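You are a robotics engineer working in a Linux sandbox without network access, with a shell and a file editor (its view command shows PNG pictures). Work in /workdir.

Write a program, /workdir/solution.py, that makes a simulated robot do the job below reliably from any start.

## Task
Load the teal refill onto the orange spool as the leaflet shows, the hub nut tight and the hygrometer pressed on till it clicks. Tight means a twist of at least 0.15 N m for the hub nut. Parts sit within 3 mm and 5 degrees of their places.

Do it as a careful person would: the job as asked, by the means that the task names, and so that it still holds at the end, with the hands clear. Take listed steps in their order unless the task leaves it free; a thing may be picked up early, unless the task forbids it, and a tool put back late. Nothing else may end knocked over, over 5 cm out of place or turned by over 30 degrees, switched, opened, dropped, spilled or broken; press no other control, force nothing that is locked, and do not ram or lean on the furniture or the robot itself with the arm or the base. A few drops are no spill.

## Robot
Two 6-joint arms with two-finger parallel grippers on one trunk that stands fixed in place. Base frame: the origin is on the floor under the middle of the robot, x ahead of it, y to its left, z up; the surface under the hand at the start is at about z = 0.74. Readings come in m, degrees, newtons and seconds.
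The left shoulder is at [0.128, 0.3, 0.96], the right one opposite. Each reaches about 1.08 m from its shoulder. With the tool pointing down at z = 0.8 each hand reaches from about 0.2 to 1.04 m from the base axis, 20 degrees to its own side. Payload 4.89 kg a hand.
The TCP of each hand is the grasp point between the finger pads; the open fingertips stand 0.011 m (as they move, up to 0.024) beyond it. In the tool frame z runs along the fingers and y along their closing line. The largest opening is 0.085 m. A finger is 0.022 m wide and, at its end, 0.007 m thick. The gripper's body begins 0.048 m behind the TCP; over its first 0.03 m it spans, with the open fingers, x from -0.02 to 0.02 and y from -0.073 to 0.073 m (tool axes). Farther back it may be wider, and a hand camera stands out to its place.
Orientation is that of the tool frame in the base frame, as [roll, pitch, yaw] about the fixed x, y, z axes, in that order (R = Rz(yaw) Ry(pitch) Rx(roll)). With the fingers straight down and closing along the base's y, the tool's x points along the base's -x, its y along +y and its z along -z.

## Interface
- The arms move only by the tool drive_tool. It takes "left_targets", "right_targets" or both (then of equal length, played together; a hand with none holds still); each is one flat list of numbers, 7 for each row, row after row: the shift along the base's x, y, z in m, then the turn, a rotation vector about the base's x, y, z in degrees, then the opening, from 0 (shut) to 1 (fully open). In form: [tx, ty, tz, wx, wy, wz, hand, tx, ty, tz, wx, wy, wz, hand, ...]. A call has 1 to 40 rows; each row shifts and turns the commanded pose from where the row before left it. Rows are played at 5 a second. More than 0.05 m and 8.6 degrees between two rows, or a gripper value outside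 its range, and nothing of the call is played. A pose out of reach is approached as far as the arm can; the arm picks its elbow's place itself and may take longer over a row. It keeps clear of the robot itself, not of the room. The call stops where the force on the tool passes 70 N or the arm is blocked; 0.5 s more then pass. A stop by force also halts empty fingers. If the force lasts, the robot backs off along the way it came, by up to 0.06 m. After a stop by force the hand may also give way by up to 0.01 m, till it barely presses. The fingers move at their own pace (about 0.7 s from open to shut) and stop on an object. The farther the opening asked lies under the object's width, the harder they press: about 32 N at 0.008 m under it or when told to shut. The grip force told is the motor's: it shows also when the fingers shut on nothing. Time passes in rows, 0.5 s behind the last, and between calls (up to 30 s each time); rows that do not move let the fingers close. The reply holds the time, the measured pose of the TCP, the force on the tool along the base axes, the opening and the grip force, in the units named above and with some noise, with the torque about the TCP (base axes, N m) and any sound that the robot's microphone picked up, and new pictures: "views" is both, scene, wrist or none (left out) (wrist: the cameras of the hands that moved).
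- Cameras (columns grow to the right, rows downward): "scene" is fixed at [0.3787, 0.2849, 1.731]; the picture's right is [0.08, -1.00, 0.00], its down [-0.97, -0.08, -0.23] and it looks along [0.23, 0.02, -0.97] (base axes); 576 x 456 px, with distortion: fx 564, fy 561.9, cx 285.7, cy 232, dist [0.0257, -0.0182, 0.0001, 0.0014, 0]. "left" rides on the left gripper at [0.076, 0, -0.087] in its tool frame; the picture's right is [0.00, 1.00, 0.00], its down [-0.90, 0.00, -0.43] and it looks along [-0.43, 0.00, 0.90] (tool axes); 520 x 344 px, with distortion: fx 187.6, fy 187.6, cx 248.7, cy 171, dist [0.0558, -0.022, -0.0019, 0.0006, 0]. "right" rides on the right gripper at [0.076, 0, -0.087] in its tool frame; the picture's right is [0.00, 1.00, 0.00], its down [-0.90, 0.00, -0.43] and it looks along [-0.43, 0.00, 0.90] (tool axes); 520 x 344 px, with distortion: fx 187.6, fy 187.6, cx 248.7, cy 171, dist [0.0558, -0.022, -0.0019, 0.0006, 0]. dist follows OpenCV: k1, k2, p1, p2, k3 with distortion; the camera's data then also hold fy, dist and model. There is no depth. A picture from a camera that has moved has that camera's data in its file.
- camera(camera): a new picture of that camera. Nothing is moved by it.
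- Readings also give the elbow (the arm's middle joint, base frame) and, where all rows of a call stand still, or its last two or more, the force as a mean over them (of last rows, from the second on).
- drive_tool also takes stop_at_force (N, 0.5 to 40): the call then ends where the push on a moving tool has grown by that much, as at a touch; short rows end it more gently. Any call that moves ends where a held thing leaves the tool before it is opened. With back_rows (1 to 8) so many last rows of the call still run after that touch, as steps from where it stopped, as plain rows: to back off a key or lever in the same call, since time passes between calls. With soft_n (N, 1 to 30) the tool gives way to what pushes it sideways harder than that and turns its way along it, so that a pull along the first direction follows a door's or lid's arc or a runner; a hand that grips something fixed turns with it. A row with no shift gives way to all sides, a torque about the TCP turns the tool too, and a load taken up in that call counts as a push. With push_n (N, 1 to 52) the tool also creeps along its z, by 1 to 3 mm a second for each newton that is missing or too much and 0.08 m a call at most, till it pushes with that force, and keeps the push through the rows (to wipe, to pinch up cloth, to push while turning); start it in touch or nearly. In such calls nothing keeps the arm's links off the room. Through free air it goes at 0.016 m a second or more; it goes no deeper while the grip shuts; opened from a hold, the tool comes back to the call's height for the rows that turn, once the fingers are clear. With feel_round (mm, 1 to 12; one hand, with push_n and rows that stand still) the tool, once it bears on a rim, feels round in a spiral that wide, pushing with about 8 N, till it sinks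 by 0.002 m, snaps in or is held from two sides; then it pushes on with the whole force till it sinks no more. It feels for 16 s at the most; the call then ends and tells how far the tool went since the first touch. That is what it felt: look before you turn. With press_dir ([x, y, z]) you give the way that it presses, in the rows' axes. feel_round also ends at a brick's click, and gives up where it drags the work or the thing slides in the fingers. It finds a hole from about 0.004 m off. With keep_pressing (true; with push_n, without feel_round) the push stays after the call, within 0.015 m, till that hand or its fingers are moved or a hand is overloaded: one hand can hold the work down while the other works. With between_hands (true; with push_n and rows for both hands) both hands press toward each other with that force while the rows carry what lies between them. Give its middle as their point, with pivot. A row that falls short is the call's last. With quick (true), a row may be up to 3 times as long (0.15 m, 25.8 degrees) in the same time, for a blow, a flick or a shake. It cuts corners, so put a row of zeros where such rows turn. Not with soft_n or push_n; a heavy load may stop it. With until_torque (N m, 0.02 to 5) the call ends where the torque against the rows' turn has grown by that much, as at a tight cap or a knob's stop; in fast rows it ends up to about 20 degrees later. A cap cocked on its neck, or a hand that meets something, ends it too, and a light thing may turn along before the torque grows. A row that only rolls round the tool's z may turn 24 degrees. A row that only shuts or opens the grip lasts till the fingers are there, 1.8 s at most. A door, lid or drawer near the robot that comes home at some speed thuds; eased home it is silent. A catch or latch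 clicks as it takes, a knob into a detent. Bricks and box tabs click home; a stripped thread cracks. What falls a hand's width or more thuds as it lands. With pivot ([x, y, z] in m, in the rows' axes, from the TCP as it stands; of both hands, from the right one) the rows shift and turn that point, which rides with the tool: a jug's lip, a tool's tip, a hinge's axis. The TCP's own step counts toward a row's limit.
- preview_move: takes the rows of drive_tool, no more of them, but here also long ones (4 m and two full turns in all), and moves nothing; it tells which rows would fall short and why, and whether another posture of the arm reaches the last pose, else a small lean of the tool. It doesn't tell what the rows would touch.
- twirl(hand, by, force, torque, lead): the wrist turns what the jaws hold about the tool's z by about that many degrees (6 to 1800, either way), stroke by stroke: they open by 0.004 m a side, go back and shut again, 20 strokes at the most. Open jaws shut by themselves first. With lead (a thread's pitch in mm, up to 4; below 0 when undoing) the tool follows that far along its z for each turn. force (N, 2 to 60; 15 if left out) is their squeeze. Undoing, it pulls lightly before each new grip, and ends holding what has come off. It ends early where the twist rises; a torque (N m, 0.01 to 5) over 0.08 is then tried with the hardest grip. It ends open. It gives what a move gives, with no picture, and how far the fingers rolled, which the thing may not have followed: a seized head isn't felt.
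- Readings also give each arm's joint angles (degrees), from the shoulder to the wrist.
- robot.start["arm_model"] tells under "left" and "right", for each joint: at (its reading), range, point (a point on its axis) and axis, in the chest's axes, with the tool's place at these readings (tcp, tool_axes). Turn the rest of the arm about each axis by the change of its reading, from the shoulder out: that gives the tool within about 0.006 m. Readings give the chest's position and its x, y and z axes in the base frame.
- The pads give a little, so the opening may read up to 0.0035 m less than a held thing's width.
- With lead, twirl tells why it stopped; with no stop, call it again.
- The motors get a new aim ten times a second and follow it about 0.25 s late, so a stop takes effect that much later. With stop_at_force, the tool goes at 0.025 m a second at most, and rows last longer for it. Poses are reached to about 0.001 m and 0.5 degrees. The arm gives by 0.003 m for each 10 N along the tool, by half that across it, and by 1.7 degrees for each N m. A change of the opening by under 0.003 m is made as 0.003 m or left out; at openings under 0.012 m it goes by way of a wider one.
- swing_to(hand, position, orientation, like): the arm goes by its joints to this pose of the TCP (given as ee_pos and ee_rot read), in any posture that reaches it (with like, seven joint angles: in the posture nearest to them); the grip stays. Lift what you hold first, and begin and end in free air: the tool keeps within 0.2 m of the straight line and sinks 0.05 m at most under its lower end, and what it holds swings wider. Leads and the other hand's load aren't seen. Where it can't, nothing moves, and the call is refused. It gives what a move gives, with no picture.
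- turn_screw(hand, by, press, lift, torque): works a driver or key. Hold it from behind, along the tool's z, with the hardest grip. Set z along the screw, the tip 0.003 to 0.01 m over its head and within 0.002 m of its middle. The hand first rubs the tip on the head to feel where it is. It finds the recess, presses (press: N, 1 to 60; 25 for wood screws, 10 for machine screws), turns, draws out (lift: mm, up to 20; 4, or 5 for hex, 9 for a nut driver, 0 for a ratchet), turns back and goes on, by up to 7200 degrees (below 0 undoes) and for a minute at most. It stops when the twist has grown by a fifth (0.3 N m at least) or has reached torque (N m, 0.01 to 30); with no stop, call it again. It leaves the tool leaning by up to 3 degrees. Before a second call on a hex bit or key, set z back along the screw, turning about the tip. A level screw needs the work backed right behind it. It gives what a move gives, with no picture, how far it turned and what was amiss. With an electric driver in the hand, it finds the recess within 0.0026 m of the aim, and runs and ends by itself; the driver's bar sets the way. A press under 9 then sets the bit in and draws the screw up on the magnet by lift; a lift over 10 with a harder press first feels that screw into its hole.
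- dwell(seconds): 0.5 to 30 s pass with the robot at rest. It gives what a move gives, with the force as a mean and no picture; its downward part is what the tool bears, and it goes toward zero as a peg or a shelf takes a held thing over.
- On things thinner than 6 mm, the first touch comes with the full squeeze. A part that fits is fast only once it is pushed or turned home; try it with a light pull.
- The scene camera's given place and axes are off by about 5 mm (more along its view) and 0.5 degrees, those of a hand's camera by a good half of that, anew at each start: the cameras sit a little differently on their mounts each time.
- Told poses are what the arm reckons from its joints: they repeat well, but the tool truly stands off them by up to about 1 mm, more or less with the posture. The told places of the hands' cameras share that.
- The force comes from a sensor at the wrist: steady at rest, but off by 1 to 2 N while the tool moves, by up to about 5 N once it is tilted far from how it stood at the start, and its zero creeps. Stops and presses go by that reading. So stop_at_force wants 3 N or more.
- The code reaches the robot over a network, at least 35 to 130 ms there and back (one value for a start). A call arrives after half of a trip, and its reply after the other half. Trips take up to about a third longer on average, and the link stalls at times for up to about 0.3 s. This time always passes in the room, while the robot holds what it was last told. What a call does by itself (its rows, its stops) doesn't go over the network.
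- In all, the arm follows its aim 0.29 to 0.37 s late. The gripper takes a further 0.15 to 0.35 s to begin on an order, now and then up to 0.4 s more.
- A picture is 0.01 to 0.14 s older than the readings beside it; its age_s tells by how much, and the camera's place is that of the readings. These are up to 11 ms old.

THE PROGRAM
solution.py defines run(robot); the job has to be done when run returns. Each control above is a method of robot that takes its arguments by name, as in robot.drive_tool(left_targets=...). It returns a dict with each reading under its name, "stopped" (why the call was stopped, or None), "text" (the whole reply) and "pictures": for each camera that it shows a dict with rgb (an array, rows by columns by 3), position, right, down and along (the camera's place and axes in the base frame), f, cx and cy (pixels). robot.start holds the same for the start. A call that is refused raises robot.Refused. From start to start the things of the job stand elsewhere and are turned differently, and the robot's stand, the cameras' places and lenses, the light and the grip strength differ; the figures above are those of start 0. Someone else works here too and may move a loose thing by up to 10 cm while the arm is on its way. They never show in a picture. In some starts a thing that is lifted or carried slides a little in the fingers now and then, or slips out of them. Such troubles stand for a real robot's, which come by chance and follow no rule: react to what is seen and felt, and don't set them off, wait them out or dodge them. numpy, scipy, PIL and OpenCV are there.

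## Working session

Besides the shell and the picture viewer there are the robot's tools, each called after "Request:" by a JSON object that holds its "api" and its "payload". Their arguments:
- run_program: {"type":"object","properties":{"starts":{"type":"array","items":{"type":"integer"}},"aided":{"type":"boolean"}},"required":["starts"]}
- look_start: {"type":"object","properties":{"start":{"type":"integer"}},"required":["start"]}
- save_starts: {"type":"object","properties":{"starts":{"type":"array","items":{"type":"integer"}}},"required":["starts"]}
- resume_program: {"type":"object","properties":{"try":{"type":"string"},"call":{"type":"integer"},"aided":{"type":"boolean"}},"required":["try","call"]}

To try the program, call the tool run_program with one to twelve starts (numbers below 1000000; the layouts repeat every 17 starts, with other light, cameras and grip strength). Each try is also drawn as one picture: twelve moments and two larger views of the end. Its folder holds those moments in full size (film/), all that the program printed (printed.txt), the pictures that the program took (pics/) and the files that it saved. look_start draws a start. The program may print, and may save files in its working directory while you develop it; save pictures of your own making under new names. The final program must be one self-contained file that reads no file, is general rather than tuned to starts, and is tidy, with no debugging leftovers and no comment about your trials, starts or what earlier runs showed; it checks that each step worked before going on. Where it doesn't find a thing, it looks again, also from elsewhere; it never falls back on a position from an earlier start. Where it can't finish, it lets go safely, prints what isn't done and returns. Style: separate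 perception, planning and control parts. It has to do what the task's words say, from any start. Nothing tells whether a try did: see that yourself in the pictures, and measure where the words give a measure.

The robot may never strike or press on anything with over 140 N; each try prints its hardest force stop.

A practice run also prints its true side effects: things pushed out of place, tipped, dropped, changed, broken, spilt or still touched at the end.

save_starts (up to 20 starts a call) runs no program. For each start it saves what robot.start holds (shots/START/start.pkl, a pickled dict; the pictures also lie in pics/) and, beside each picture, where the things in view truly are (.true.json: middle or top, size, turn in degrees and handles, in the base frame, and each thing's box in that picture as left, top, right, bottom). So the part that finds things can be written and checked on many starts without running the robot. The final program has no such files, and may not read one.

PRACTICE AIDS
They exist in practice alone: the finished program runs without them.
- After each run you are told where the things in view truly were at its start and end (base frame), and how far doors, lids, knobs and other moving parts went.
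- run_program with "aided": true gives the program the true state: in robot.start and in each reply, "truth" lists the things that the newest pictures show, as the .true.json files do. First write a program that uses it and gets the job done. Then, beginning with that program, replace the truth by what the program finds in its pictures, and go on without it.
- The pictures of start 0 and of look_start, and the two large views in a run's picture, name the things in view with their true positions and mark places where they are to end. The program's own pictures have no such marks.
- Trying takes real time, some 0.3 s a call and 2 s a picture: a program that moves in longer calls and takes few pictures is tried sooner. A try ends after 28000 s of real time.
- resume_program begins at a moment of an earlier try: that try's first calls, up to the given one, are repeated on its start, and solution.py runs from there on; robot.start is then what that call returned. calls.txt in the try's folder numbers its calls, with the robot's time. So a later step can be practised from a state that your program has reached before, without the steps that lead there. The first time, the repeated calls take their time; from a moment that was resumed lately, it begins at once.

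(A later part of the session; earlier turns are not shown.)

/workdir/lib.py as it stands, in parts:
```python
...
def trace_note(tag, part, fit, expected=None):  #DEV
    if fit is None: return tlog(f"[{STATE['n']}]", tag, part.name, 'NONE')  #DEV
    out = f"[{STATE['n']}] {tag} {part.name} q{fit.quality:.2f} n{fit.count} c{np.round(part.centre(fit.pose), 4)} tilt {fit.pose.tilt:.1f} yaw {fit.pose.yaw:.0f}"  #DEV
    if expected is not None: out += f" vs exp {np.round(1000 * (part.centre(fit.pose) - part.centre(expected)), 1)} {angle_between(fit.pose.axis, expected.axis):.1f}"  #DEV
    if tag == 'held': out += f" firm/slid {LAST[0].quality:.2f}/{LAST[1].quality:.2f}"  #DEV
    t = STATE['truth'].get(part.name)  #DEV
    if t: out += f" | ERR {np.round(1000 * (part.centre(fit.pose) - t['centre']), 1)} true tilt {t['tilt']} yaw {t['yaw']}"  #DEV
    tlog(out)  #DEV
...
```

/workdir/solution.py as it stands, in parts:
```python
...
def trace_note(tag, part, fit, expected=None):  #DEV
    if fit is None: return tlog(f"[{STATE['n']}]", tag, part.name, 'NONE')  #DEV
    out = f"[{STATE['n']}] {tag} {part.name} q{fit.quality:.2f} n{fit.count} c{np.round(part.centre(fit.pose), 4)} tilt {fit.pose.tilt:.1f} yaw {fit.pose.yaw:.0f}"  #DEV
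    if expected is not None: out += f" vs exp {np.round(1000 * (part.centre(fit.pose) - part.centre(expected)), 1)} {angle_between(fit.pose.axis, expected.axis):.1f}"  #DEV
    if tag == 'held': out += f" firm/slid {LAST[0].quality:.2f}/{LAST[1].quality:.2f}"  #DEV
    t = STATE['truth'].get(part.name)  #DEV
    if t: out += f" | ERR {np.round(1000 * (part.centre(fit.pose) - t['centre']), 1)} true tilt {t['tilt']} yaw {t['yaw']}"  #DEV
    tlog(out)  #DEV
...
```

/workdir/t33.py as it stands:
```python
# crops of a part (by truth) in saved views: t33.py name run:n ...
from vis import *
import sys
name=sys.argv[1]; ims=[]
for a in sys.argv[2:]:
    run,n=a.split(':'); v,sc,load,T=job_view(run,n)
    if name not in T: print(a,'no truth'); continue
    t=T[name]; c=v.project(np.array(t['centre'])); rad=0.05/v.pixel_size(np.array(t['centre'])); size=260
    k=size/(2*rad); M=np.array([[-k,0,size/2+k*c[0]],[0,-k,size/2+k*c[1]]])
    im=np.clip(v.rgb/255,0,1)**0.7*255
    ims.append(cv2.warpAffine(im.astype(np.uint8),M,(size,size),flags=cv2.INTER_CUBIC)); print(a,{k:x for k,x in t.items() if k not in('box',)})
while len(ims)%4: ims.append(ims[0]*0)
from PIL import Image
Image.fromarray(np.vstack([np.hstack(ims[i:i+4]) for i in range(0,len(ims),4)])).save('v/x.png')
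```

Request:
{"api": "run_program", "payload": {"starts": [57,64,53,66,63,68,60,61], "aided": true}}

```text
start 57: the program ran to its end; ended at 980 s after 358 calls; force stops 0; side effects: none; picture: runs/023_start57/film.png
truly, at the start (base frame, m): lower spool half middle [0.506, 0.336, 0.784], turned -85.0 degrees; filament refill middle [0.429, 0.494, 0.769], turned -107.0 degrees; upper spool half middle [0.625, 0.585, 0.759], turned -85.0 degrees; desiccant pod middle [0.705, 0.33, 0.791], turned -32.0 degrees; hub nut middle [0.615, 0.452, 0.755], turned -167.0 degrees; hygrometer middle [0.69, 0.415, 0.757], turned -93.0 degrees; extruder driver middle [0.578, 0.124, 0.766], turned -90.0 degrees; axis driver middle [0.52, 0.124, 0.766], turned 90.0 degrees; axis driver middle [0.636, 0.124, 0.766], turned -90.0 degrees; control board middle [0.526, -0.052, 0.776], turned -90.0 degrees; electronics board middle [0.568, -0.052, 0.749], turned -90.0 degrees; axis driver middle [0.578, 0.18, 0.766], turned 90.0 degrees; extruder driver middle [0.52, 0.18, 0.766], turned -90.0 degrees; fan bridge middle [0.65, -0.052, 0.755], turned -90.0 degrees; axis driver middle [0.636, 0.18, 0.766], turned -90.0 degrees; control board leaflet middle [0.802, -0.052, 0.873], turned -90.0 degrees
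truly, at the end (base frame, m): lower spool half middle [0.507, 0.335, 0.784], turned -96.0 degrees; filament refill middle [0.508, 0.335, 0.773], turned -115.0 degrees; upper spool half middle [0.508, 0.335, 0.798], turned -133.0 degrees; desiccant pod middle [0.507, 0.335, 0.795], turned -29.0 degrees; hub nut middle [0.507, 0.335, 0.815], turned -98.0 degrees; hygrometer middle [0.507, 0.335, 0.839], turned -115.0 degrees; spool board middle [0.561, 0.467, 0.744], turned -85.0 degrees; extruder driver middle [0.52, 0.18, 0.766], turned -90.0 degrees; computer module middle [0.51, -0.224, 0.765], turned -90.0 degrees; radio module middle [0.51, -0.298, 0.763], turned -90.0 degrees; axis driver middle [0.578, 0.18, 0.766], turned 90.0 degrees; blade fuse middle [0.57, -0.257, 0.761], turned -90.0 degrees; blade fuse middle [0.57, -0.202, 0.761], turned -90.0 degrees; axis driver middle [0.52, 0.124, 0.766], turned 90.0 degrees; axis driver middle [0.636, 0.18, 0.766], turned -90.0 degrees; blower middle [0.528, -0.397, 0.764], turned -90.0 degrees
DROP hub nut ([0.611, 0.449, 0.755], 180)
mount the hub nut: inj
DROP hub nut ([0.523, 0.356, 0.817], 147)
mount the hub nut: inj
mount the hub nut: the hub nut does not take the thread this way up
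DROP desiccant pod ([0.628, 0.35, 0.791], 0)
mount the desiccant pod: inj
DROP hygrometer ([0.629, 0.487, 0.757], 0)
mount the hygrometer: inj
DROP hygrometer ([0.561, 0.431, 0.757], 0)
mount the hygrometer: inj
The spool is loaded.

start 64: the program ran to its end; ended at 1008 s after 359 calls; force stops 0; side effects: none; picture: runs/023_start64/film.png
truly, at the start (base frame, m): lower spool half middle [0.538, 0.256, 0.784], turned 4.0 degrees; filament refill middle [0.517, 0.437, 0.769], turned -69.0 degrees; upper spool half middle [0.696, 0.477, 0.759], turned -88.0 degrees; desiccant pod middle [0.706, 0.171, 0.791], turned 40.0 degrees; hub nut middle [0.721, 0.343, 0.755], turned -18.0 degrees; hygrometer middle [0.72, 0.261, 0.757], turned -88.0 degrees; axis driver middle [0.57, 0.024, 0.766], turned 90.0 degrees; extruder driver middle [0.57, 0.08, 0.766], turned -90.0 degrees; extruder driver middle [0.628, 0.024, 0.766], turned -90.0 degrees; axis driver middle [0.628, 0.08, 0.766], turned 90.0 degrees; axis driver middle [0.686, 0.024, 0.766], turned -90.0 degrees; axis driver middle [0.686, 0.08, 0.766], turned -90.0 degrees; control board middle [0.576, -0.152, 0.776], turned -90.0 degrees; electronics board middle [0.618, -0.152, 0.749], turned -90.0 degrees; fan bridge middle [0.7, -0.152, 0.755], turned -90.0 degrees; control board leaflet middle [0.852, -0.152, 0.873], turned -90.0 degrees
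truly, at the end (base frame, m): lower spool half middle [0.54, 0.256, 0.784], turned -4.0 degrees; filament refill middle [0.539, 0.256, 0.773], turned -77.0 degrees; upper spool half middle [0.54, 0.256, 0.798], turned -149.0 degrees; desiccant pod middle [0.54, 0.256, 0.795], turned 119.0 degrees; hub nut middle [0.54, 0.256, 0.815], turned 16.0 degrees; hygrometer middle [0.54, 0.256, 0.839], turned -95.0 degrees; spool board middle [0.625, 0.363, 0.744], turned -88.0 degrees; extruder driver middle [0.57, 0.08, 0.766], turned -90.0 degrees; axis driver middle [0.628, 0.08, 0.766], turned 90.0 degrees; computer module middle [0.56, -0.324, 0.765], turned -90.0 degrees; axis driver middle [0.686, 0.08, 0.766], turned -90.0 degrees; axis driver middle [0.57, 0.024, 0.766], turned 90.0 degrees; extruder driver middle [0.628, 0.024, 0.766], turned -90.0 degrees; control board middle [0.576, -0.152, 0.776], turned -90.0 degrees; radio module middle [0.56, -0.398, 0.763], turned -90.0 degrees; blade fuse middle [0.62, -0.302, 0.761], turned -90.0 degrees
DROP hub nut ([0.719, 0.341, 0.755], 0)
mount the hub nut: inj
DROP hub nut ([0.719, 0.34, 0.755], 0)
mount the hub nut: inj
mount the hub nut: stopped in row 23 (left hand): the held thing left the tool; the commanded pose is now the measured one
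DROP desiccant pod ([0.372, 0.348, 0.755], 90)
mount the desiccant pod: inj
mount the desiccant pod: stopped in row 6 (left hand): the held thing left the tool; the commanded pose is now the measured one
DROP hygrometer ([0.664, 0.272, 0.757], 0)
mount the hygrometer: inj
DROP hygrometer ([0.662, 0.272, 0.757], 0)
mount the hygrometer: inj
The spool is loaded.

start 53: the program ran to its end; ended at 735 s after 276 calls; force stops 0; side effects: none; picture: runs/023_start53/film.png
truly, at the start (base frame, m): lower spool half middle [0.459, 0.259, 0.784], turned -106.0 degrees; filament refill middle [0.473, 0.454, 0.769], turned 114.0 degrees; upper spool half middle [0.677, 0.482, 0.759], turned -90.0 degrees; desiccant pod middle [0.575, 0.222, 0.791], turned 3.0 degrees; hub nut middle [0.675, 0.348, 0.755], turned -90.0 degrees; hygrometer middle [0.688, 0.161, 0.756], turned 97.0 degrees; extruder driver middle [0.578, 0.024, 0.766], turned -90.0 degrees; axis driver middle [0.52, 0.024, 0.766], turned 90.0 degrees; axis driver middle [0.578, 0.08, 0.766], turned 90.0 degrees; extruder driver middle [0.52, 0.08, 0.766], turned -90.0 degrees; axis driver middle [0.636, 0.024, 0.766], turned -90.0 degrees; axis driver middle [0.636, 0.08, 0.766], turned -90.0 degrees; control board middle [0.526, -0.152, 0.776], turned -90.0 degrees; electronics board middle [0.568, -0.152, 0.749], turned -90.0 degrees; fan bridge middle [0.65, -0.152, 0.755], turned -90.0 degrees; control board leaflet middle [0.802, -0.152, 0.873], turned -90.0 degrees
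truly, at the end (base frame, m): lower spool half middle [0.5, 0.288, 0.784], turned -112.0 degrees; filament refill middle [0.5, 0.288, 0.773], turned 103.0 degrees; upper spool half middle [0.5, 0.288, 0.798], turned -148.0 degrees; desiccant pod middle [0.5, 0.288, 0.795], turned -1.0 degrees; hub nut middle [0.5, 0.288, 0.815], turned -58.0 degrees; hygrometer middle [0.5, 0.288, 0.839], turned -124.0 degrees; spool board middle [0.603, 0.37, 0.744], turned -90.0 degrees; extruder driver middle [0.52, 0.08, 0.766], turned -90.0 degrees; computer module middle [0.51, -0.324, 0.765], turned -90.0 degrees; axis driver middle [0.578, 0.08, 0.766], turned 90.0 degrees; blade fuse middle [0.57, -0.302, 0.761], turned -90.0 degrees; control board middle [0.526, -0.152, 0.776], turned -90.0 degrees; axis driver middle [0.636, 0.08, 0.766], turned -90.0 degrees; radio module middle [0.51, -0.398, 0.763], turned -90.0 degrees; blade fuse middle [0.57, -0.357, 0.761], turned -90.0 degrees; axis driver middle [0.52, 0.024, 0.766], turned 90.0 degrees
DROP hub nut ([0.675, 0.35, 0.755], 0)
mount the hub nut: inj
DROP hub nut ([0.532, 0.285, 0.816], 29)
mount the hub nut: inj
DROP desiccant pod ([0.55, 0.261, 0.839], 0)
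mount the desiccant pod: inj
DROP hygrometer ([0.692, 0.145, 0.752], 14)
mount the hygrometer: inj
DROP hygrometer ([0.549, 0.293, 0.805], 0)
mount the hygrometer: inj
The spool is loaded.

start 66: the program ran to its end; ended at 753 s after 279 calls; force stops 0; side effects: none; picture: runs/023_start66/film.png
truly, at the start (base frame, m): lower spool half middle [0.532, 0.269, 0.784], turned -86.0 degrees; filament refill middle [0.507, 0.464, 0.769], turned -110.0 degrees; upper spool half middle [0.727, 0.482, 0.759], turned -90.0 degrees; desiccant pod middle [0.737, 0.168, 0.791], turned 154.0 degrees; hub nut middle [0.725, 0.348, 0.755], turned -90.0 degrees; hygrometer middle [0.776, 0.279, 0.757], turned -59.0 degrees; axis driver middle [0.57, 0.024, 0.766], turned 90.0 degrees; extruder driver middle [0.628, 0.024, 0.766], turned -90.0 degrees; extruder driver middle [0.57, 0.08, 0.766], turned -90.0 degrees; axis driver middle [0.628, 0.08, 0.766], turned 90.0 degrees; axis driver middle [0.686, 0.024, 0.766], turned -90.0 degrees; axis driver middle [0.686, 0.08, 0.766], turned -90.0 degrees; control board middle [0.576, -0.152, 0.776], turned -90.0 degrees; electronics board middle [0.618, -0.152, 0.749], turned -90.0 degrees; fan bridge middle [0.7, -0.152, 0.755], turned -90.0 degrees; control board leaflet middle [0.852, -0.152, 0.873], turned -90.0 degrees
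truly, at the end (base frame, m): lower spool half middle [0.535, 0.266, 0.784], turned -97.0 degrees; filament refill middle [0.535, 0.266, 0.773], turned -150.0 degrees; upper spool half middle [0.535, 0.266, 0.798], turned -168.0 degrees; desiccant pod middle [0.534, 0.266, 0.795], turned 153.0 degrees; hub nut middle [0.535, 0.266, 0.815], turned -42.0 degrees; hygrometer middle [0.534, 0.266, 0.839], turned -145.0 degrees; spool board middle [0.653, 0.37, 0.744], turned -90.0 degrees; extruder driver middle [0.57, 0.08, 0.766], turned -90.0 degrees; axis driver middle [0.628, 0.08, 0.766], turned 90.0 degrees; computer module middle [0.56, -0.324, 0.765], turned -90.0 degrees; axis driver middle [0.686, 0.08, 0.766], turned -90.0 degrees; axis driver middle [0.57, 0.024, 0.766], turned 90.0 degrees; extruder driver middle [0.628, 0.024, 0.766], turned -90.0 degrees; control board middle [0.576, -0.152, 0.776], turned -90.0 degrees; radio module middle [0.56, -0.398, 0.763], turned -90.0 degrees; blade fuse middle [0.62, -0.302, 0.761], turned -90.0 degrees
DROP hub nut ([0.66, 0.314, 0.755], 0)
mount the hub nut: inj
DROP hub nut ([0.569, 0.268, 0.816], 29)
mount the hub nut: inj
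DROP desiccant pod ([0.69, 0.204, 0.791], 0)
mount the desiccant pod: inj
DROP hygrometer ([0.777, 0.217, 0.757], 180)
mount the hygrometer: inj
DROP hygrometer ([0.513, 0.354, 0.757], 0)
mount the hygrometer: inj
The spool is loaded.

start 63: the program ran to its end; ended at 611 s after 253 calls; force stops 0; side effects: none; picture: runs/023_start63/film.png
truly, at the start (base frame, m): lower spool half middle [0.671, 0.223, 0.784], turned -4.0 degrees; filament refill middle [0.659, 0.409, 0.769], turned -93.0 degrees; upper spool half middle [0.829, 0.482, 0.759], turned -90.0 degrees; desiccant pod middle [0.886, 0.192, 0.791], turned -14.0 degrees; hub nut middle [0.827, 0.348, 0.755], turned -90.0 degrees; hygrometer middle [0.861, 0.274, 0.757], turned 37.0 degrees; axis driver middle [0.67, 0.024, 0.766], turned 90.0 degrees; extruder driver middle [0.67, 0.08, 0.766], turned -90.0 degrees; extruder driver middle [0.728, 0.024, 0.766], turned -90.0 degrees; control board middle [0.676, -0.152, 0.776], turned -90.0 degrees; axis driver middle [0.728, 0.08, 0.766], turned 90.0 degrees; electronics board middle [0.718, -0.152, 0.749], turned -90.0 degrees; axis driver middle [0.786, 0.024, 0.766], turned -90.0 degrees; axis driver middle [0.786, 0.08, 0.766], turned -90.0 degrees; fan bridge middle [0.8, -0.152, 0.755], turned -90.0 degrees; spool board middle [0.755, 0.369, 0.744], turned -90.0 degrees
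truly, at the end (base frame, m): lower spool half middle [0.673, 0.226, 0.784], turned -8.0 degrees; filament refill middle [0.673, 0.225, 0.773], turned -115.0 degrees; upper spool half middle [0.674, 0.226, 0.798], turned -8.0 degrees; desiccant pod middle [0.673, 0.226, 0.795], turned 8.0 degrees; hub nut middle [0.673, 0.226, 0.815], turned -119.0 degrees; hygrometer middle [0.673, 0.226, 0.839], turned 98.0 degrees; spool board middle [0.756, 0.369, 0.744], turned -90.0 degrees; extruder driver middle [0.67, 0.08, 0.766], turned -90.0 degrees; axis driver middle [0.728, 0.08, 0.766], turned 90.0 degrees; axis driver middle [0.786, 0.08, 0.766], turned -90.0 degrees; axis driver middle [0.67, 0.024, 0.766], turned 90.0 degrees; extruder driver middle [0.728, 0.024, 0.766], turned -90.0 degrees; axis driver middle [0.786, 0.024, 0.766], turned -90.0 degrees; computer module middle [0.66, -0.324, 0.765], turned -90.0 degrees; spool leaflet middle [1.022, 0.37, 0.873], turned -90.0 degrees; radio module middle [0.66, -0.398, 0.763], turned -90.0 degrees
DROP hub nut ([0.792, 0.318, 0.755], 0)
mount the hub nut: inj
DROP hub nut ([0.778, 0.307, 0.755], 0)
mount the hub nut: inj
DROP desiccant pod ([0.667, 0.274, 0.839], 0)
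mount the desiccant pod: inj
DROP hygrometer ([0.815, 0.273, 0.757], 0)
mount the hygrometer: inj
DROP hygrometer ([0.662, 0.274, 0.805], 0)
mount the hygrometer: inj
The spool is loaded.

start 68: the program ran to its end; ended at 1781 s after 657 calls; force stops 0; side effects: none; picture: runs/023_start68/film.png
truly, at the start (base frame, m): lower spool half middle [0.586, 0.221, 0.784], turned 91.0 degrees; filament refill middle [0.479, 0.409, 0.767], turned -12.0 degrees; upper spool half middle [0.727, 0.482, 0.759], turned -90.0 degrees; desiccant pod middle [0.779, 0.101, 0.755], turned -179.0 degrees; hub nut middle [0.725, 0.348, 0.755], turned -90.0 degrees; hygrometer middle [0.787, 0.346, 0.757], turned -178.0 degrees; axis driver middle [0.57, 0.024, 0.766], turned 90.0 degrees; extruder driver middle [0.628, 0.024, 0.766], turned -90.0 degrees; extruder driver middle [0.57, 0.08, 0.766], turned -90.0 degrees; axis driver middle [0.628, 0.08, 0.766], turned 90.0 degrees; axis driver middle [0.686, 0.024, 0.766], turned -90.0 degrees; axis driver middle [0.686, 0.08, 0.766], turned -90.0 degrees; control board middle [0.576, -0.152, 0.776], turned -90.0 degrees; electronics board middle [0.618, -0.152, 0.749], turned -90.0 degrees; fan bridge middle [0.7, -0.152, 0.755], turned -90.0 degrees; control board leaflet middle [0.852, -0.152, 0.873], turned -90.0 degrees
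truly, at the end (base frame, m): lower spool half middle [0.589, 0.222, 0.784], turned 89.0 degrees; filament refill middle [0.589, 0.222, 0.773], turned -20.0 degrees; upper spool half middle [0.589, 0.222, 0.798], turned -164.0 degrees; desiccant pod middle [0.589, 0.222, 0.795], turned -117.0 degrees; hub nut middle [0.589, 0.222, 0.815], turned -146.0 degrees; hygrometer middle [0.638, 0.379, 0.757], turned -161.0 degrees; spool board middle [0.653, 0.37, 0.744], turned -90.0 degrees; extruder driver middle [0.57, 0.08, 0.766], turned -90.0 degrees; axis driver middle [0.628, 0.08, 0.766], turned 90.0 degrees; computer module middle [0.56, -0.324, 0.765], turned -90.0 degrees; axis driver middle [0.686, 0.08, 0.766], turned -90.0 degrees; axis driver middle [0.57, 0.024, 0.766], turned 90.0 degrees; control board middle [0.576, -0.152, 0.776], turned -90.0 degrees; extruder driver middle [0.628, 0.024, 0.766], turned -90.0 degrees; radio module middle [0.56, -0.398, 0.763], turned -90.0 degrees; blade fuse middle [0.62, -0.302, 0.761], turned -90.0 degrees
mount the upper spool half: stopped in row 8 (left hand): the held thing left the tool; the commanded pose is now the measured one
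mount the upper spool half: stopped in row 5 (left hand): the held thing left the tool; the commanded pose is now the measured one
DROP hub nut ([0.688, 0.316, 0.755], 180)
mount the hub nut: inj
DROP hub nut ([0.693, 0.321, 0.755], 0)
mount the hub nut: inj
mount the hub nut: the hub nut has moved
mount the desiccant pod: stopped in row 9 (left hand): the held thing left the tool; the commanded pose is now the measured one
mount the desiccant pod: stopped in row 5 (left hand): the held thing left the tool; the commanded pose is now the measured one
DROP desiccant pod ([0.699, 0.331, 0.764], 90)
mount the desiccant pod: inj
DROP hygrometer ([0.67, 0.302, 0.757], 0)
mount the hygrometer: inj
DROP hygrometer ([0.643, 0.37, 0.757], 180)
mount the hygrometer: inj
mount the hygrometer: the hygrometer did not find its seat
mount the hygrometer: the hygrometer cannot be mounted as it is held
mount the hygrometer: the hygrometer did not find its seat
mount the hygrometer: the hygrometer cannot be mounted as it is held
mount the hygrometer: the hygrometer cannot be mounted as it is held
mount the hygrometer: the hygrometer did not find its seat
mount the hygrometer: the hygrometer cannot be mounted as it is held
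mount the hygrometer: stopped in row 5 (left hand): the held thing left the tool; the commanded pose is now the measured one
mount the hygrometer: the hygrometer did not find its seat
mount the hygrometer: the hygrometer cannot be mounted as it is held
could not mount the hygrometer
Not done: hygrometer

start 60: the program ran to its end; ended at 1556 s after 579 calls; force stops 0; side effects: none; picture: runs/023_start60/film.png
truly, at the start (base frame, m): lower spool half middle [0.525, 0.332, 0.784], turned 96.0 degrees; filament refill middle [0.469, 0.51, 0.769], turned -73.0 degrees; upper spool half middle [0.659, 0.577, 0.759], turned -90.0 degrees; desiccant pod middle [0.66, 0.274, 0.791], turned 81.0 degrees; hub nut middle [0.657, 0.443, 0.755], turned -90.0 degrees; hygrometer middle [0.691, 0.358, 0.757], turned 171.0 degrees; extruder driver middle [0.578, 0.124, 0.766], turned -90.0 degrees; axis driver middle [0.52, 0.124, 0.766], turned 90.0 degrees; control board middle [0.526, -0.052, 0.776], turned -90.0 degrees; axis driver middle [0.636, 0.124, 0.766], turned -90.0 degrees; electronics board middle [0.568, -0.052, 0.749], turned -90.0 degrees; fan bridge middle [0.65, -0.052, 0.755], turned -90.0 degrees; axis driver middle [0.578, 0.18, 0.766], turned 90.0 degrees; extruder driver middle [0.52, 0.18, 0.766], turned -90.0 degrees; axis driver middle [0.636, 0.18, 0.766], turned -90.0 degrees; control board leaflet middle [0.802, -0.052, 0.873], turned -90.0 degrees
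truly, at the end (base frame, m): lower spool half middle [0.529, 0.334, 0.784], turned 94.0 degrees; filament refill middle [0.529, 0.334, 0.773], turned -69.0 degrees; upper spool half middle [0.529, 0.334, 0.798], turned -159.0 degrees; desiccant pod middle [0.529, 0.335, 0.795], turned 123.0 degrees; hub nut middle [0.529, 0.334, 0.815], turned 45.0 degrees; hygrometer middle [0.596, 0.467, 0.769], turned 60.0 degrees; spool board middle [0.585, 0.465, 0.744], turned -90.0 degrees; extruder driver middle [0.52, 0.18, 0.766], turned -90.0 degrees; computer module middle [0.51, -0.224, 0.765], turned -90.0 degrees; radio module middle [0.51, -0.298, 0.763], turned -90.0 degrees; axis driver middle [0.578, 0.18, 0.766], turned 90.0 degrees; blade fuse middle [0.57, -0.257, 0.761], turned -90.0 degrees; blade fuse middle [0.57, -0.202, 0.761], turned -90.0 degrees; axis driver middle [0.636, 0.18, 0.766], turned -90.0 degrees; axis driver middle [0.52, 0.124, 0.766], turned 90.0 degrees; blower middle [0.528, -0.397, 0.764], turned -90.0 degrees
DROP hub nut ([0.603, 0.394, 0.755], 0)
mount the hub nut: inj
DROP hub nut ([0.526, 0.316, 0.818], 36)
mount the hub nut: inj
DROP desiccant pod ([0.668, 0.243, 0.764], 90)
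mount the desiccant pod: inj
mount the hygrometer: the fingers did not get round the hygrometer
DROP hygrometer ([0.656, 0.439, 0.757], 0)
mount the hygrometer: inj
DROP hygrometer ([0.576, 0.439, 0.757], 180)
mount the hygrometer: inj
mount the hygrometer: the hygrometer cannot be mounted as it is held
mount the hygrometer: the hygrometer cannot be mounted as it is held
mount the hygrometer: the hygrometer cannot be mounted as it is held
mount the hygrometer: the hygrometer cannot be mounted as it is held
mount the hygrometer: the hygrometer cannot be mounted as it is held
mount the hygrometer: the hygrometer cannot be mounted as it is held
could not mount the hygrometer
Not done: hygrometer

start 61: the program ran to its end; ended at 737 s after 297 calls; force stops 0; side effects: none; picture: runs/023_start61/film.png
truly, at the start (base frame, m): lower spool half middle [0.557, 0.303, 0.784], turned 141.0 degrees; filament refill middle [0.524, 0.488, 0.769], turned 83.0 degrees; upper spool half middle [0.71, 0.559, 0.759], turned 117.0 degrees; desiccant pod middle [0.777, 0.152, 0.782], turned -3.0 degrees; hub nut middle [0.762, 0.237, 0.755], turned 0.0 degrees; hygrometer middle [0.765, 0.371, 0.757], turned 135.0 degrees; axis driver middle [0.57, 0.074, 0.766], turned 90.0 degrees; extruder driver middle [0.57, 0.13, 0.766], turned -90.0 degrees; extruder driver middle [0.628, 0.074, 0.766], turned -90.0 degrees; axis driver middle [0.628, 0.13, 0.766], turned 90.0 degrees; control board middle [0.576, -0.102, 0.776], turned -90.0 degrees; axis driver middle [0.686, 0.074, 0.766], turned -90.0 degrees; axis driver middle [0.686, 0.13, 0.766], turned -90.0 degrees; electronics board middle [0.618, -0.102, 0.749], turned -90.0 degrees; fan bridge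 middle [0.7, -0.102, 0.755], turned -90.0 degrees
truly, at the end (base frame, m): lower spool half middle [0.554, 0.301, 0.784], turned 142.0 degrees; filament refill middle [0.553, 0.302, 0.773], turned 70.0 degrees; upper spool half middle [0.554, 0.302, 0.798], turned 34.0 degrees; desiccant pod middle [0.553, 0.301, 0.795], turned 56.0 degrees; hub nut middle [0.554, 0.301, 0.815], turned -31.0 degrees; hygrometer middle [0.553, 0.301, 0.839], turned 128.0 degrees; spool board middle [0.653, 0.42, 0.744], turned -90.0 degrees; extruder driver middle [0.57, 0.13, 0.766], turned -90.0 degrees; axis driver middle [0.628, 0.13, 0.766], turned 90.0 degrees; computer module middle [0.56, -0.274, 0.765], turned -90.0 degrees; axis driver middle [0.686, 0.13, 0.766], turned -90.0 degrees; radio module middle [0.56, -0.348, 0.763], turned -90.0 degrees; axis driver middle [0.57, 0.074, 0.766], turned 90.0 degrees; extruder driver middle [0.628, 0.074, 0.766], turned -90.0 degrees; blade fuse middle [0.62, -0.252, 0.761], turned -90.0 degrees; blade fuse middle [0.62, -0.307, 0.761], turned -90.0 degrees
mount the upper spool half: stopped in row 7 (left hand): the held thing left the tool; the commanded pose is now the measured one
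DROP hub nut ([0.747, 0.242, 0.755], 0)
mount the hub nut: inj
DROP hub nut ([0.724, 0.245, 0.755], 0)
mount the hub nut: inj
DROP desiccant pod ([0.704, 0.241, 0.764], 90)
mount the desiccant pod: inj
DROP hygrometer ([0.641, 0.33, 0.759], 6)
mount the hygrometer: inj
DROP hygrometer ([0.558, 0.449, 0.757], 0)
mount the hygrometer: inj
The spool is loaded.
```

```bash
cd /workdir && sed -n "/DROP hygrometer.*180/,\$p" runs/023_start60/trace.txt | grep -v '^    ' | sed 's/true tilt/tt/; s/ spool half//; s/hygrometer/hy/; s/firm\/slid/fs/' | cut -c1-165 | head -48
```

```text
DROP hy ([0.576, 0.439, 0.757], 180)
[76] locate hy q0.07 n146 c[0.5393 0.3939 0.825 ] tilt 92.8 yaw 58 | ERR [-36.7 -45.1  68. ] tt 180 yaw 152.0
[76] near hy q0.97 n51 c[0.5752 0.4392 0.7571] tilt 178.5 yaw -166 | ERR [-0.8  0.2  0.1] tt 180 yaw 152.0
[78] locate hy q0.87 n122 c[0.5754 0.4392 0.7569] tilt 180.0 yaw 41 | ERR [-0.6  0.2 -0.1] tt 180 yaw 152.0
[80] locate hy q0.79 n245 c[0.5754 0.4393 0.7569] tilt 180.0 yaw 175 | ERR [-0.6  0.3 -0.1] tt 180 yaw 152.0
grasp 
grasp [0.5853 0.4391 0.7757] y-1 l45 o0.063 c0.54
release [0.5792 0.4751 0.7778] y-30 l45 o0.059 c0.06
[82] held hy q0.76 n52 c[0.5956 0.4659 0.7942] tilt 90.1 yaw 60 vs exp [0.2 0.1 0.2] 0.0 fs 0.76/0.95 | ERR [ 0.6 -0.1  0.2] tt 90 yaw 60.0
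release [0.579  0.4751 0.7776] y-30 l45 o0.059 c0.00
[84] locate hy q0.82 n147 c[0.5929 0.4638 0.7684] tilt 90.0 yaw -25 | ERR [-0.1 -0.2 -0.6] tt 90 yaw 60.0
[86] locate hy q0.77 n308 c[0.5929 0.4639 0.7685] tilt 90.0 yaw -20 | ERR [-0.1 -0.1 -0.5] tt 90 yaw 60.0
grasp [0.6083 0.4532 0.7783] y-26 l46 o0.063 c0.57
[88] held hy q0.71 n75 c[0.5325 0.3854 0.8812] tilt 26.4 yaw -1 vs exp [ 4.6  0.3 -3. ] 26.4 fs 0.32/0.71 | ERR [ 5.5  0.4 -2.8] tt 1 yaw 27.0
[88] spool lower q0.55 n404 c[0.5292 0.3347 0.7845] tilt 0.0 yaw -15 | ERR [0.2 0.7 0.5] tt 0 yaw 94.0
release 
release [0.6063 0.4592 0.7912] y-29 l19 o0.059 c0.06
[89] held hy q0.62 n75 c[0.5947 0.466  0.7928] tilt 90.0 yaw -29 vs exp [ 0.2  0.  -0. ] 0.1 fs 0.62/0.69 | ERR [-1.3  1.  -6.2] tt 64 yaw 21.0
release [0.6061 0.4592 0.7913] y-30 l19 o0.059 c0.00
[91] locate hy q0.00 n148 c[0.5992 0.4719 0.7684] tilt 90.0 yaw 21 | ERR [-29.8  16.9  11.4] tt 180 yaw 139.0
[91] near hy q0.92 n58 c[0.6277 0.4546 0.7606] tilt 175.4 yaw 156 | ERR [-1.3 -0.4  3.6] tt 180 yaw 139.0
[93] locate hy q0.87 n121 c[0.6284 0.4547 0.7569] tilt 180.0 yaw 101 | ERR [-0.6 -0.3 -0.1] tt 180 yaw 139.0
[95] locate hy q0.84 n245 c[0.6285 0.4547 0.7569] tilt 180.0 yaw 172 | ERR [-0.5 -0.3 -0.1] tt 180 yaw 139.0
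grasp 
grasp [0.6193 0.4588 0.7757] y-24 l45 o0.063 c0.56
release [0.6109 0.4568 0.7783] y-30 l45 o0.059 c0.01
[97] held hy q0.83 n66 c[0.5948 0.4662 0.7938] tilt 90.2 yaw 31 vs exp [ 0.4  0.  -0.2] 0.3 fs 0.83/0.88 | ERR [-0.2  0.2  0.8] tt 90 yaw 60.0
release [0.6106 0.4568 0.7785] y-30 l45 o0.059 c0.00
[99] locate hy q0.62 n144 c[0.5926 0.4596 0.7687] tilt 78.1 yaw -29 | ERR [ 1.6 -1.4 -0.3] tt 90 yaw -121.0
[101] locate hy q0.64 n297 c[0.5911 0.4606 0.7685] tilt 90.0 yaw -24 | ERR [ 0.1 -0.4 -0.5] tt 90 yaw -121.0
grasp [0.6077 0.4517 0.7784] y-31 l45 o0.063 c0.57
[103] held hy q0.71 n75 c[0.5303 0.3877 0.8787] tilt 27.7 yaw 16 vs exp [ 8.2  0.7 -4.7] 27.8 fs 0.13/0.71 | ERR [ 9.3  1.7 -4.3] tt 179 yaw -168.0
[103] spool lower q0.58 n405 c[0.5291 0.3349 0.7845] tilt 0.0 yaw -15 | ERR [0.1 0.9 0.5] tt 0 yaw 94.0
release 
release [0.6063 0.4595 0.7957] y-31 l17 o0.059 c0.07
[104] held hy q0.72 n75 c[0.595  0.4662 0.7937] tilt 90.0 yaw -20 vs exp [ 0.2  0.1 -0. ] 0.0 fs 0.72/0.77 | ERR [ 0.   0.2 -9.3] tt 118 yaw 163.0
release [0.6061 0.4594 0.7958] y-31 l17 o0.059 c0.00
[106] locate hy q0.69 n147 c[0.5803 0.4749 0.761 ] tilt 126.7 yaw -82 | ERR [-0.7 -0.1  4. ] tt 180 yaw 157.0
[108] locate hy q0.79 n249 c[0.5807 0.4759 0.756 ] tilt 163.0 yaw 71 | ERR [-0.3  0.9 -1. ] tt 180 yaw 157.0
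grasp 
grasp [0.58   0.4719 0.7768] y-99 l28 o0.063 c0.57
release [0.5787 0.4754 0.7785] y-30 l45 o0.059 c0.14
[110] held hy q0.92 n62 c[0.5928 0.468  0.7957] tilt 105.6 yaw 140 vs exp [-2.   1.6  1.5] 15.6 fs 0.49/0.92 | ERR [-1.2  1.   0.7] tt 107 yaw -124.0
release 
[112] locate hy q0.86 n124 c[0.5965 0.4662 0.7569] tilt 180.0 yaw 110 | ERR [-0.5  0.2 -0.1] tt 180 yaw -101.0
[114] locate hy q0.82 n245 c[0.5964 0.4664 0.7569] tilt 180.0 yaw 24 | ERR [-0.6  0.4 -0.1] tt 180 yaw -101.0
grasp 
grasp [0.5869 0.4694 0.7757] y-18 l45 o0.063 c0.56
```

```bash
cd /workdir && python t33.py hygrometer 023_start60:{84,85,86,88,98,99,100,101,89,103,105,106} | cut -c1-20 >/dev/null; sed -n "/DROP hygrometer.*180/,\$p" runs/023_start68/trace.txt | grep -v '^    ' | sed 's/true tilt/tt/; s/ spool half//; s/hygrometer/hy/; s/firm\/slid/fs/' | cut -c1-165 | head -30
```

```text
DROP hy ([0.643, 0.37, 0.757], 180)
[106] locate hy q0.00 n50 c[0.6169 0.2803 0.7568] tilt 0.0 yaw 1 | ERR [-26.1 -89.7  -0.2] tt 180 yaw -132.0
[106] near hy q0.98 n63 c[0.6418 0.3714 0.758 ] tilt 178.4 yaw -89 | ERR [-1.2  1.4  1. ] tt 180 yaw -132.0
[108] locate hy q0.88 n118 c[0.6419 0.3713 0.7568] tilt 180.0 yaw 121 | ERR [-1.1  1.3 -0.2] tt 180 yaw -132.0
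[110] locate hy q0.80 n242 c[0.6421 0.3712 0.7567] tilt 180.0 yaw -169 | ERR [-0.9  1.2 -0.3] tt 180 yaw -132.0
grasp 
grasp [0.6321 0.3712 0.7755] y-0 l45 o0.063 c0.54
release [0.6732 0.368  0.778 ] y0 l45 o0.059 c0.00
[112] held hy q0.82 n76 c[0.6529 0.3687 0.7934] tilt 90.2 yaw 89 vs exp [-0.3  0.3  0.3] 0.1 fs 0.82/0.84 | ERR [-1.1  0.7  0.4] tt 90 yaw -90.0
release [0.6735 0.3677 0.7777] y0 l45 o0.059 c0.00
[114] locate hy q0.72 n141 c[0.6565 0.3619 0.7662] tilt 82.7 yaw 20 | ERR [ 2.5  0.9 -2.8] tt 90 yaw -90.0
[116] locate hy q0.67 n264 c[0.6555 0.3618 0.767 ] tilt 84.8 yaw 99 | ERR [ 1.5  0.8 -2. ] tt 90 yaw -90.0
grasp [0.6733 0.3621 0.7786] y-1 l40 o0.063 c0.52
[118] held hy q0.81 n79 c[0.5772 0.2706 0.8837] tilt 6.9 yaw 100 vs exp [-10.4  -1.7   0.2] 6.7 fs 0.37/0.81 | ERR [-7.8 -1.4  1.7] tt 175 yaw -107.0
[118] spool lower q0.56 n409 c[0.5877 0.222  0.7845] tilt 0.0 yaw -20 | ERR [-1.3 -0.   0.5] tt 0 yaw 89.0
release [0.585  0.2237 0.8571] y0 l52 o0.059 c0.00
[119] held hy q0.77 n53 c[0.5971 0.224  0.8519] tilt 3.2 yaw 101 vs exp [10.9  2.  -0.9] 3.4 fs 0.61/0.77 | ERR [ 2.1  0.  -1.1] tt 179 yaw -107.0
[119] spool lower q0.49 n900 c[0.5881 0.2225 0.7845] tilt 0.0 yaw -20 | ERR [-0.9  0.5  0.5] tt 0 yaw 89.0
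release [0.5754 0.2216 0.8586] y0 l48 o0.059 c0.00
lower 5.4 
lower 4.9 
[120] held hy q0.63 n76 c[0.5909 0.2712 0.8801] tilt 20.6 yaw 101 vs exp [ 4.2 -0.6 -3.2] 20.6 fs 0.28/0.63 | ERR [ 6.9  0.2 -3.9] tt 179 yaw -106.0
[120] spool lower q0.58 n387 c[0.5882 0.2227 0.7845] tilt 0.0 yaw -20 | ERR [-0.8  0.7  0.5] tt 0 yaw 89.0
release 
release [0.6681 0.3602 0.7909] y-30 l21 o0.059 c0.06
[121] held hy q0.75 n76 c[0.6541 0.3678 0.7879] tilt 95.5 yaw 71 vs exp [ 1.3 -0.2 -5.4] 5.6 fs 0.49/0.75 | ERR [ -0.9   0.8 -14.1] tt 112 yaw -125.0
release [0.6644 0.3618 0.7976] y-31 l15 o0.059 c0.00
[123] locate hy q0.88 n116 c[0.6443 0.3741 0.7536] tilt 175.8 yaw -118 | ERR [ 0.3  1.1 -3.4] tt 180 yaw -133.0
[125] locate hy q0.82 n236 c[0.6442 0.3742 0.7534] tilt 176.5 yaw -32 | ERR [ 0.2  1.2 -3.6] tt 180 yaw -133.0
grasp 
```

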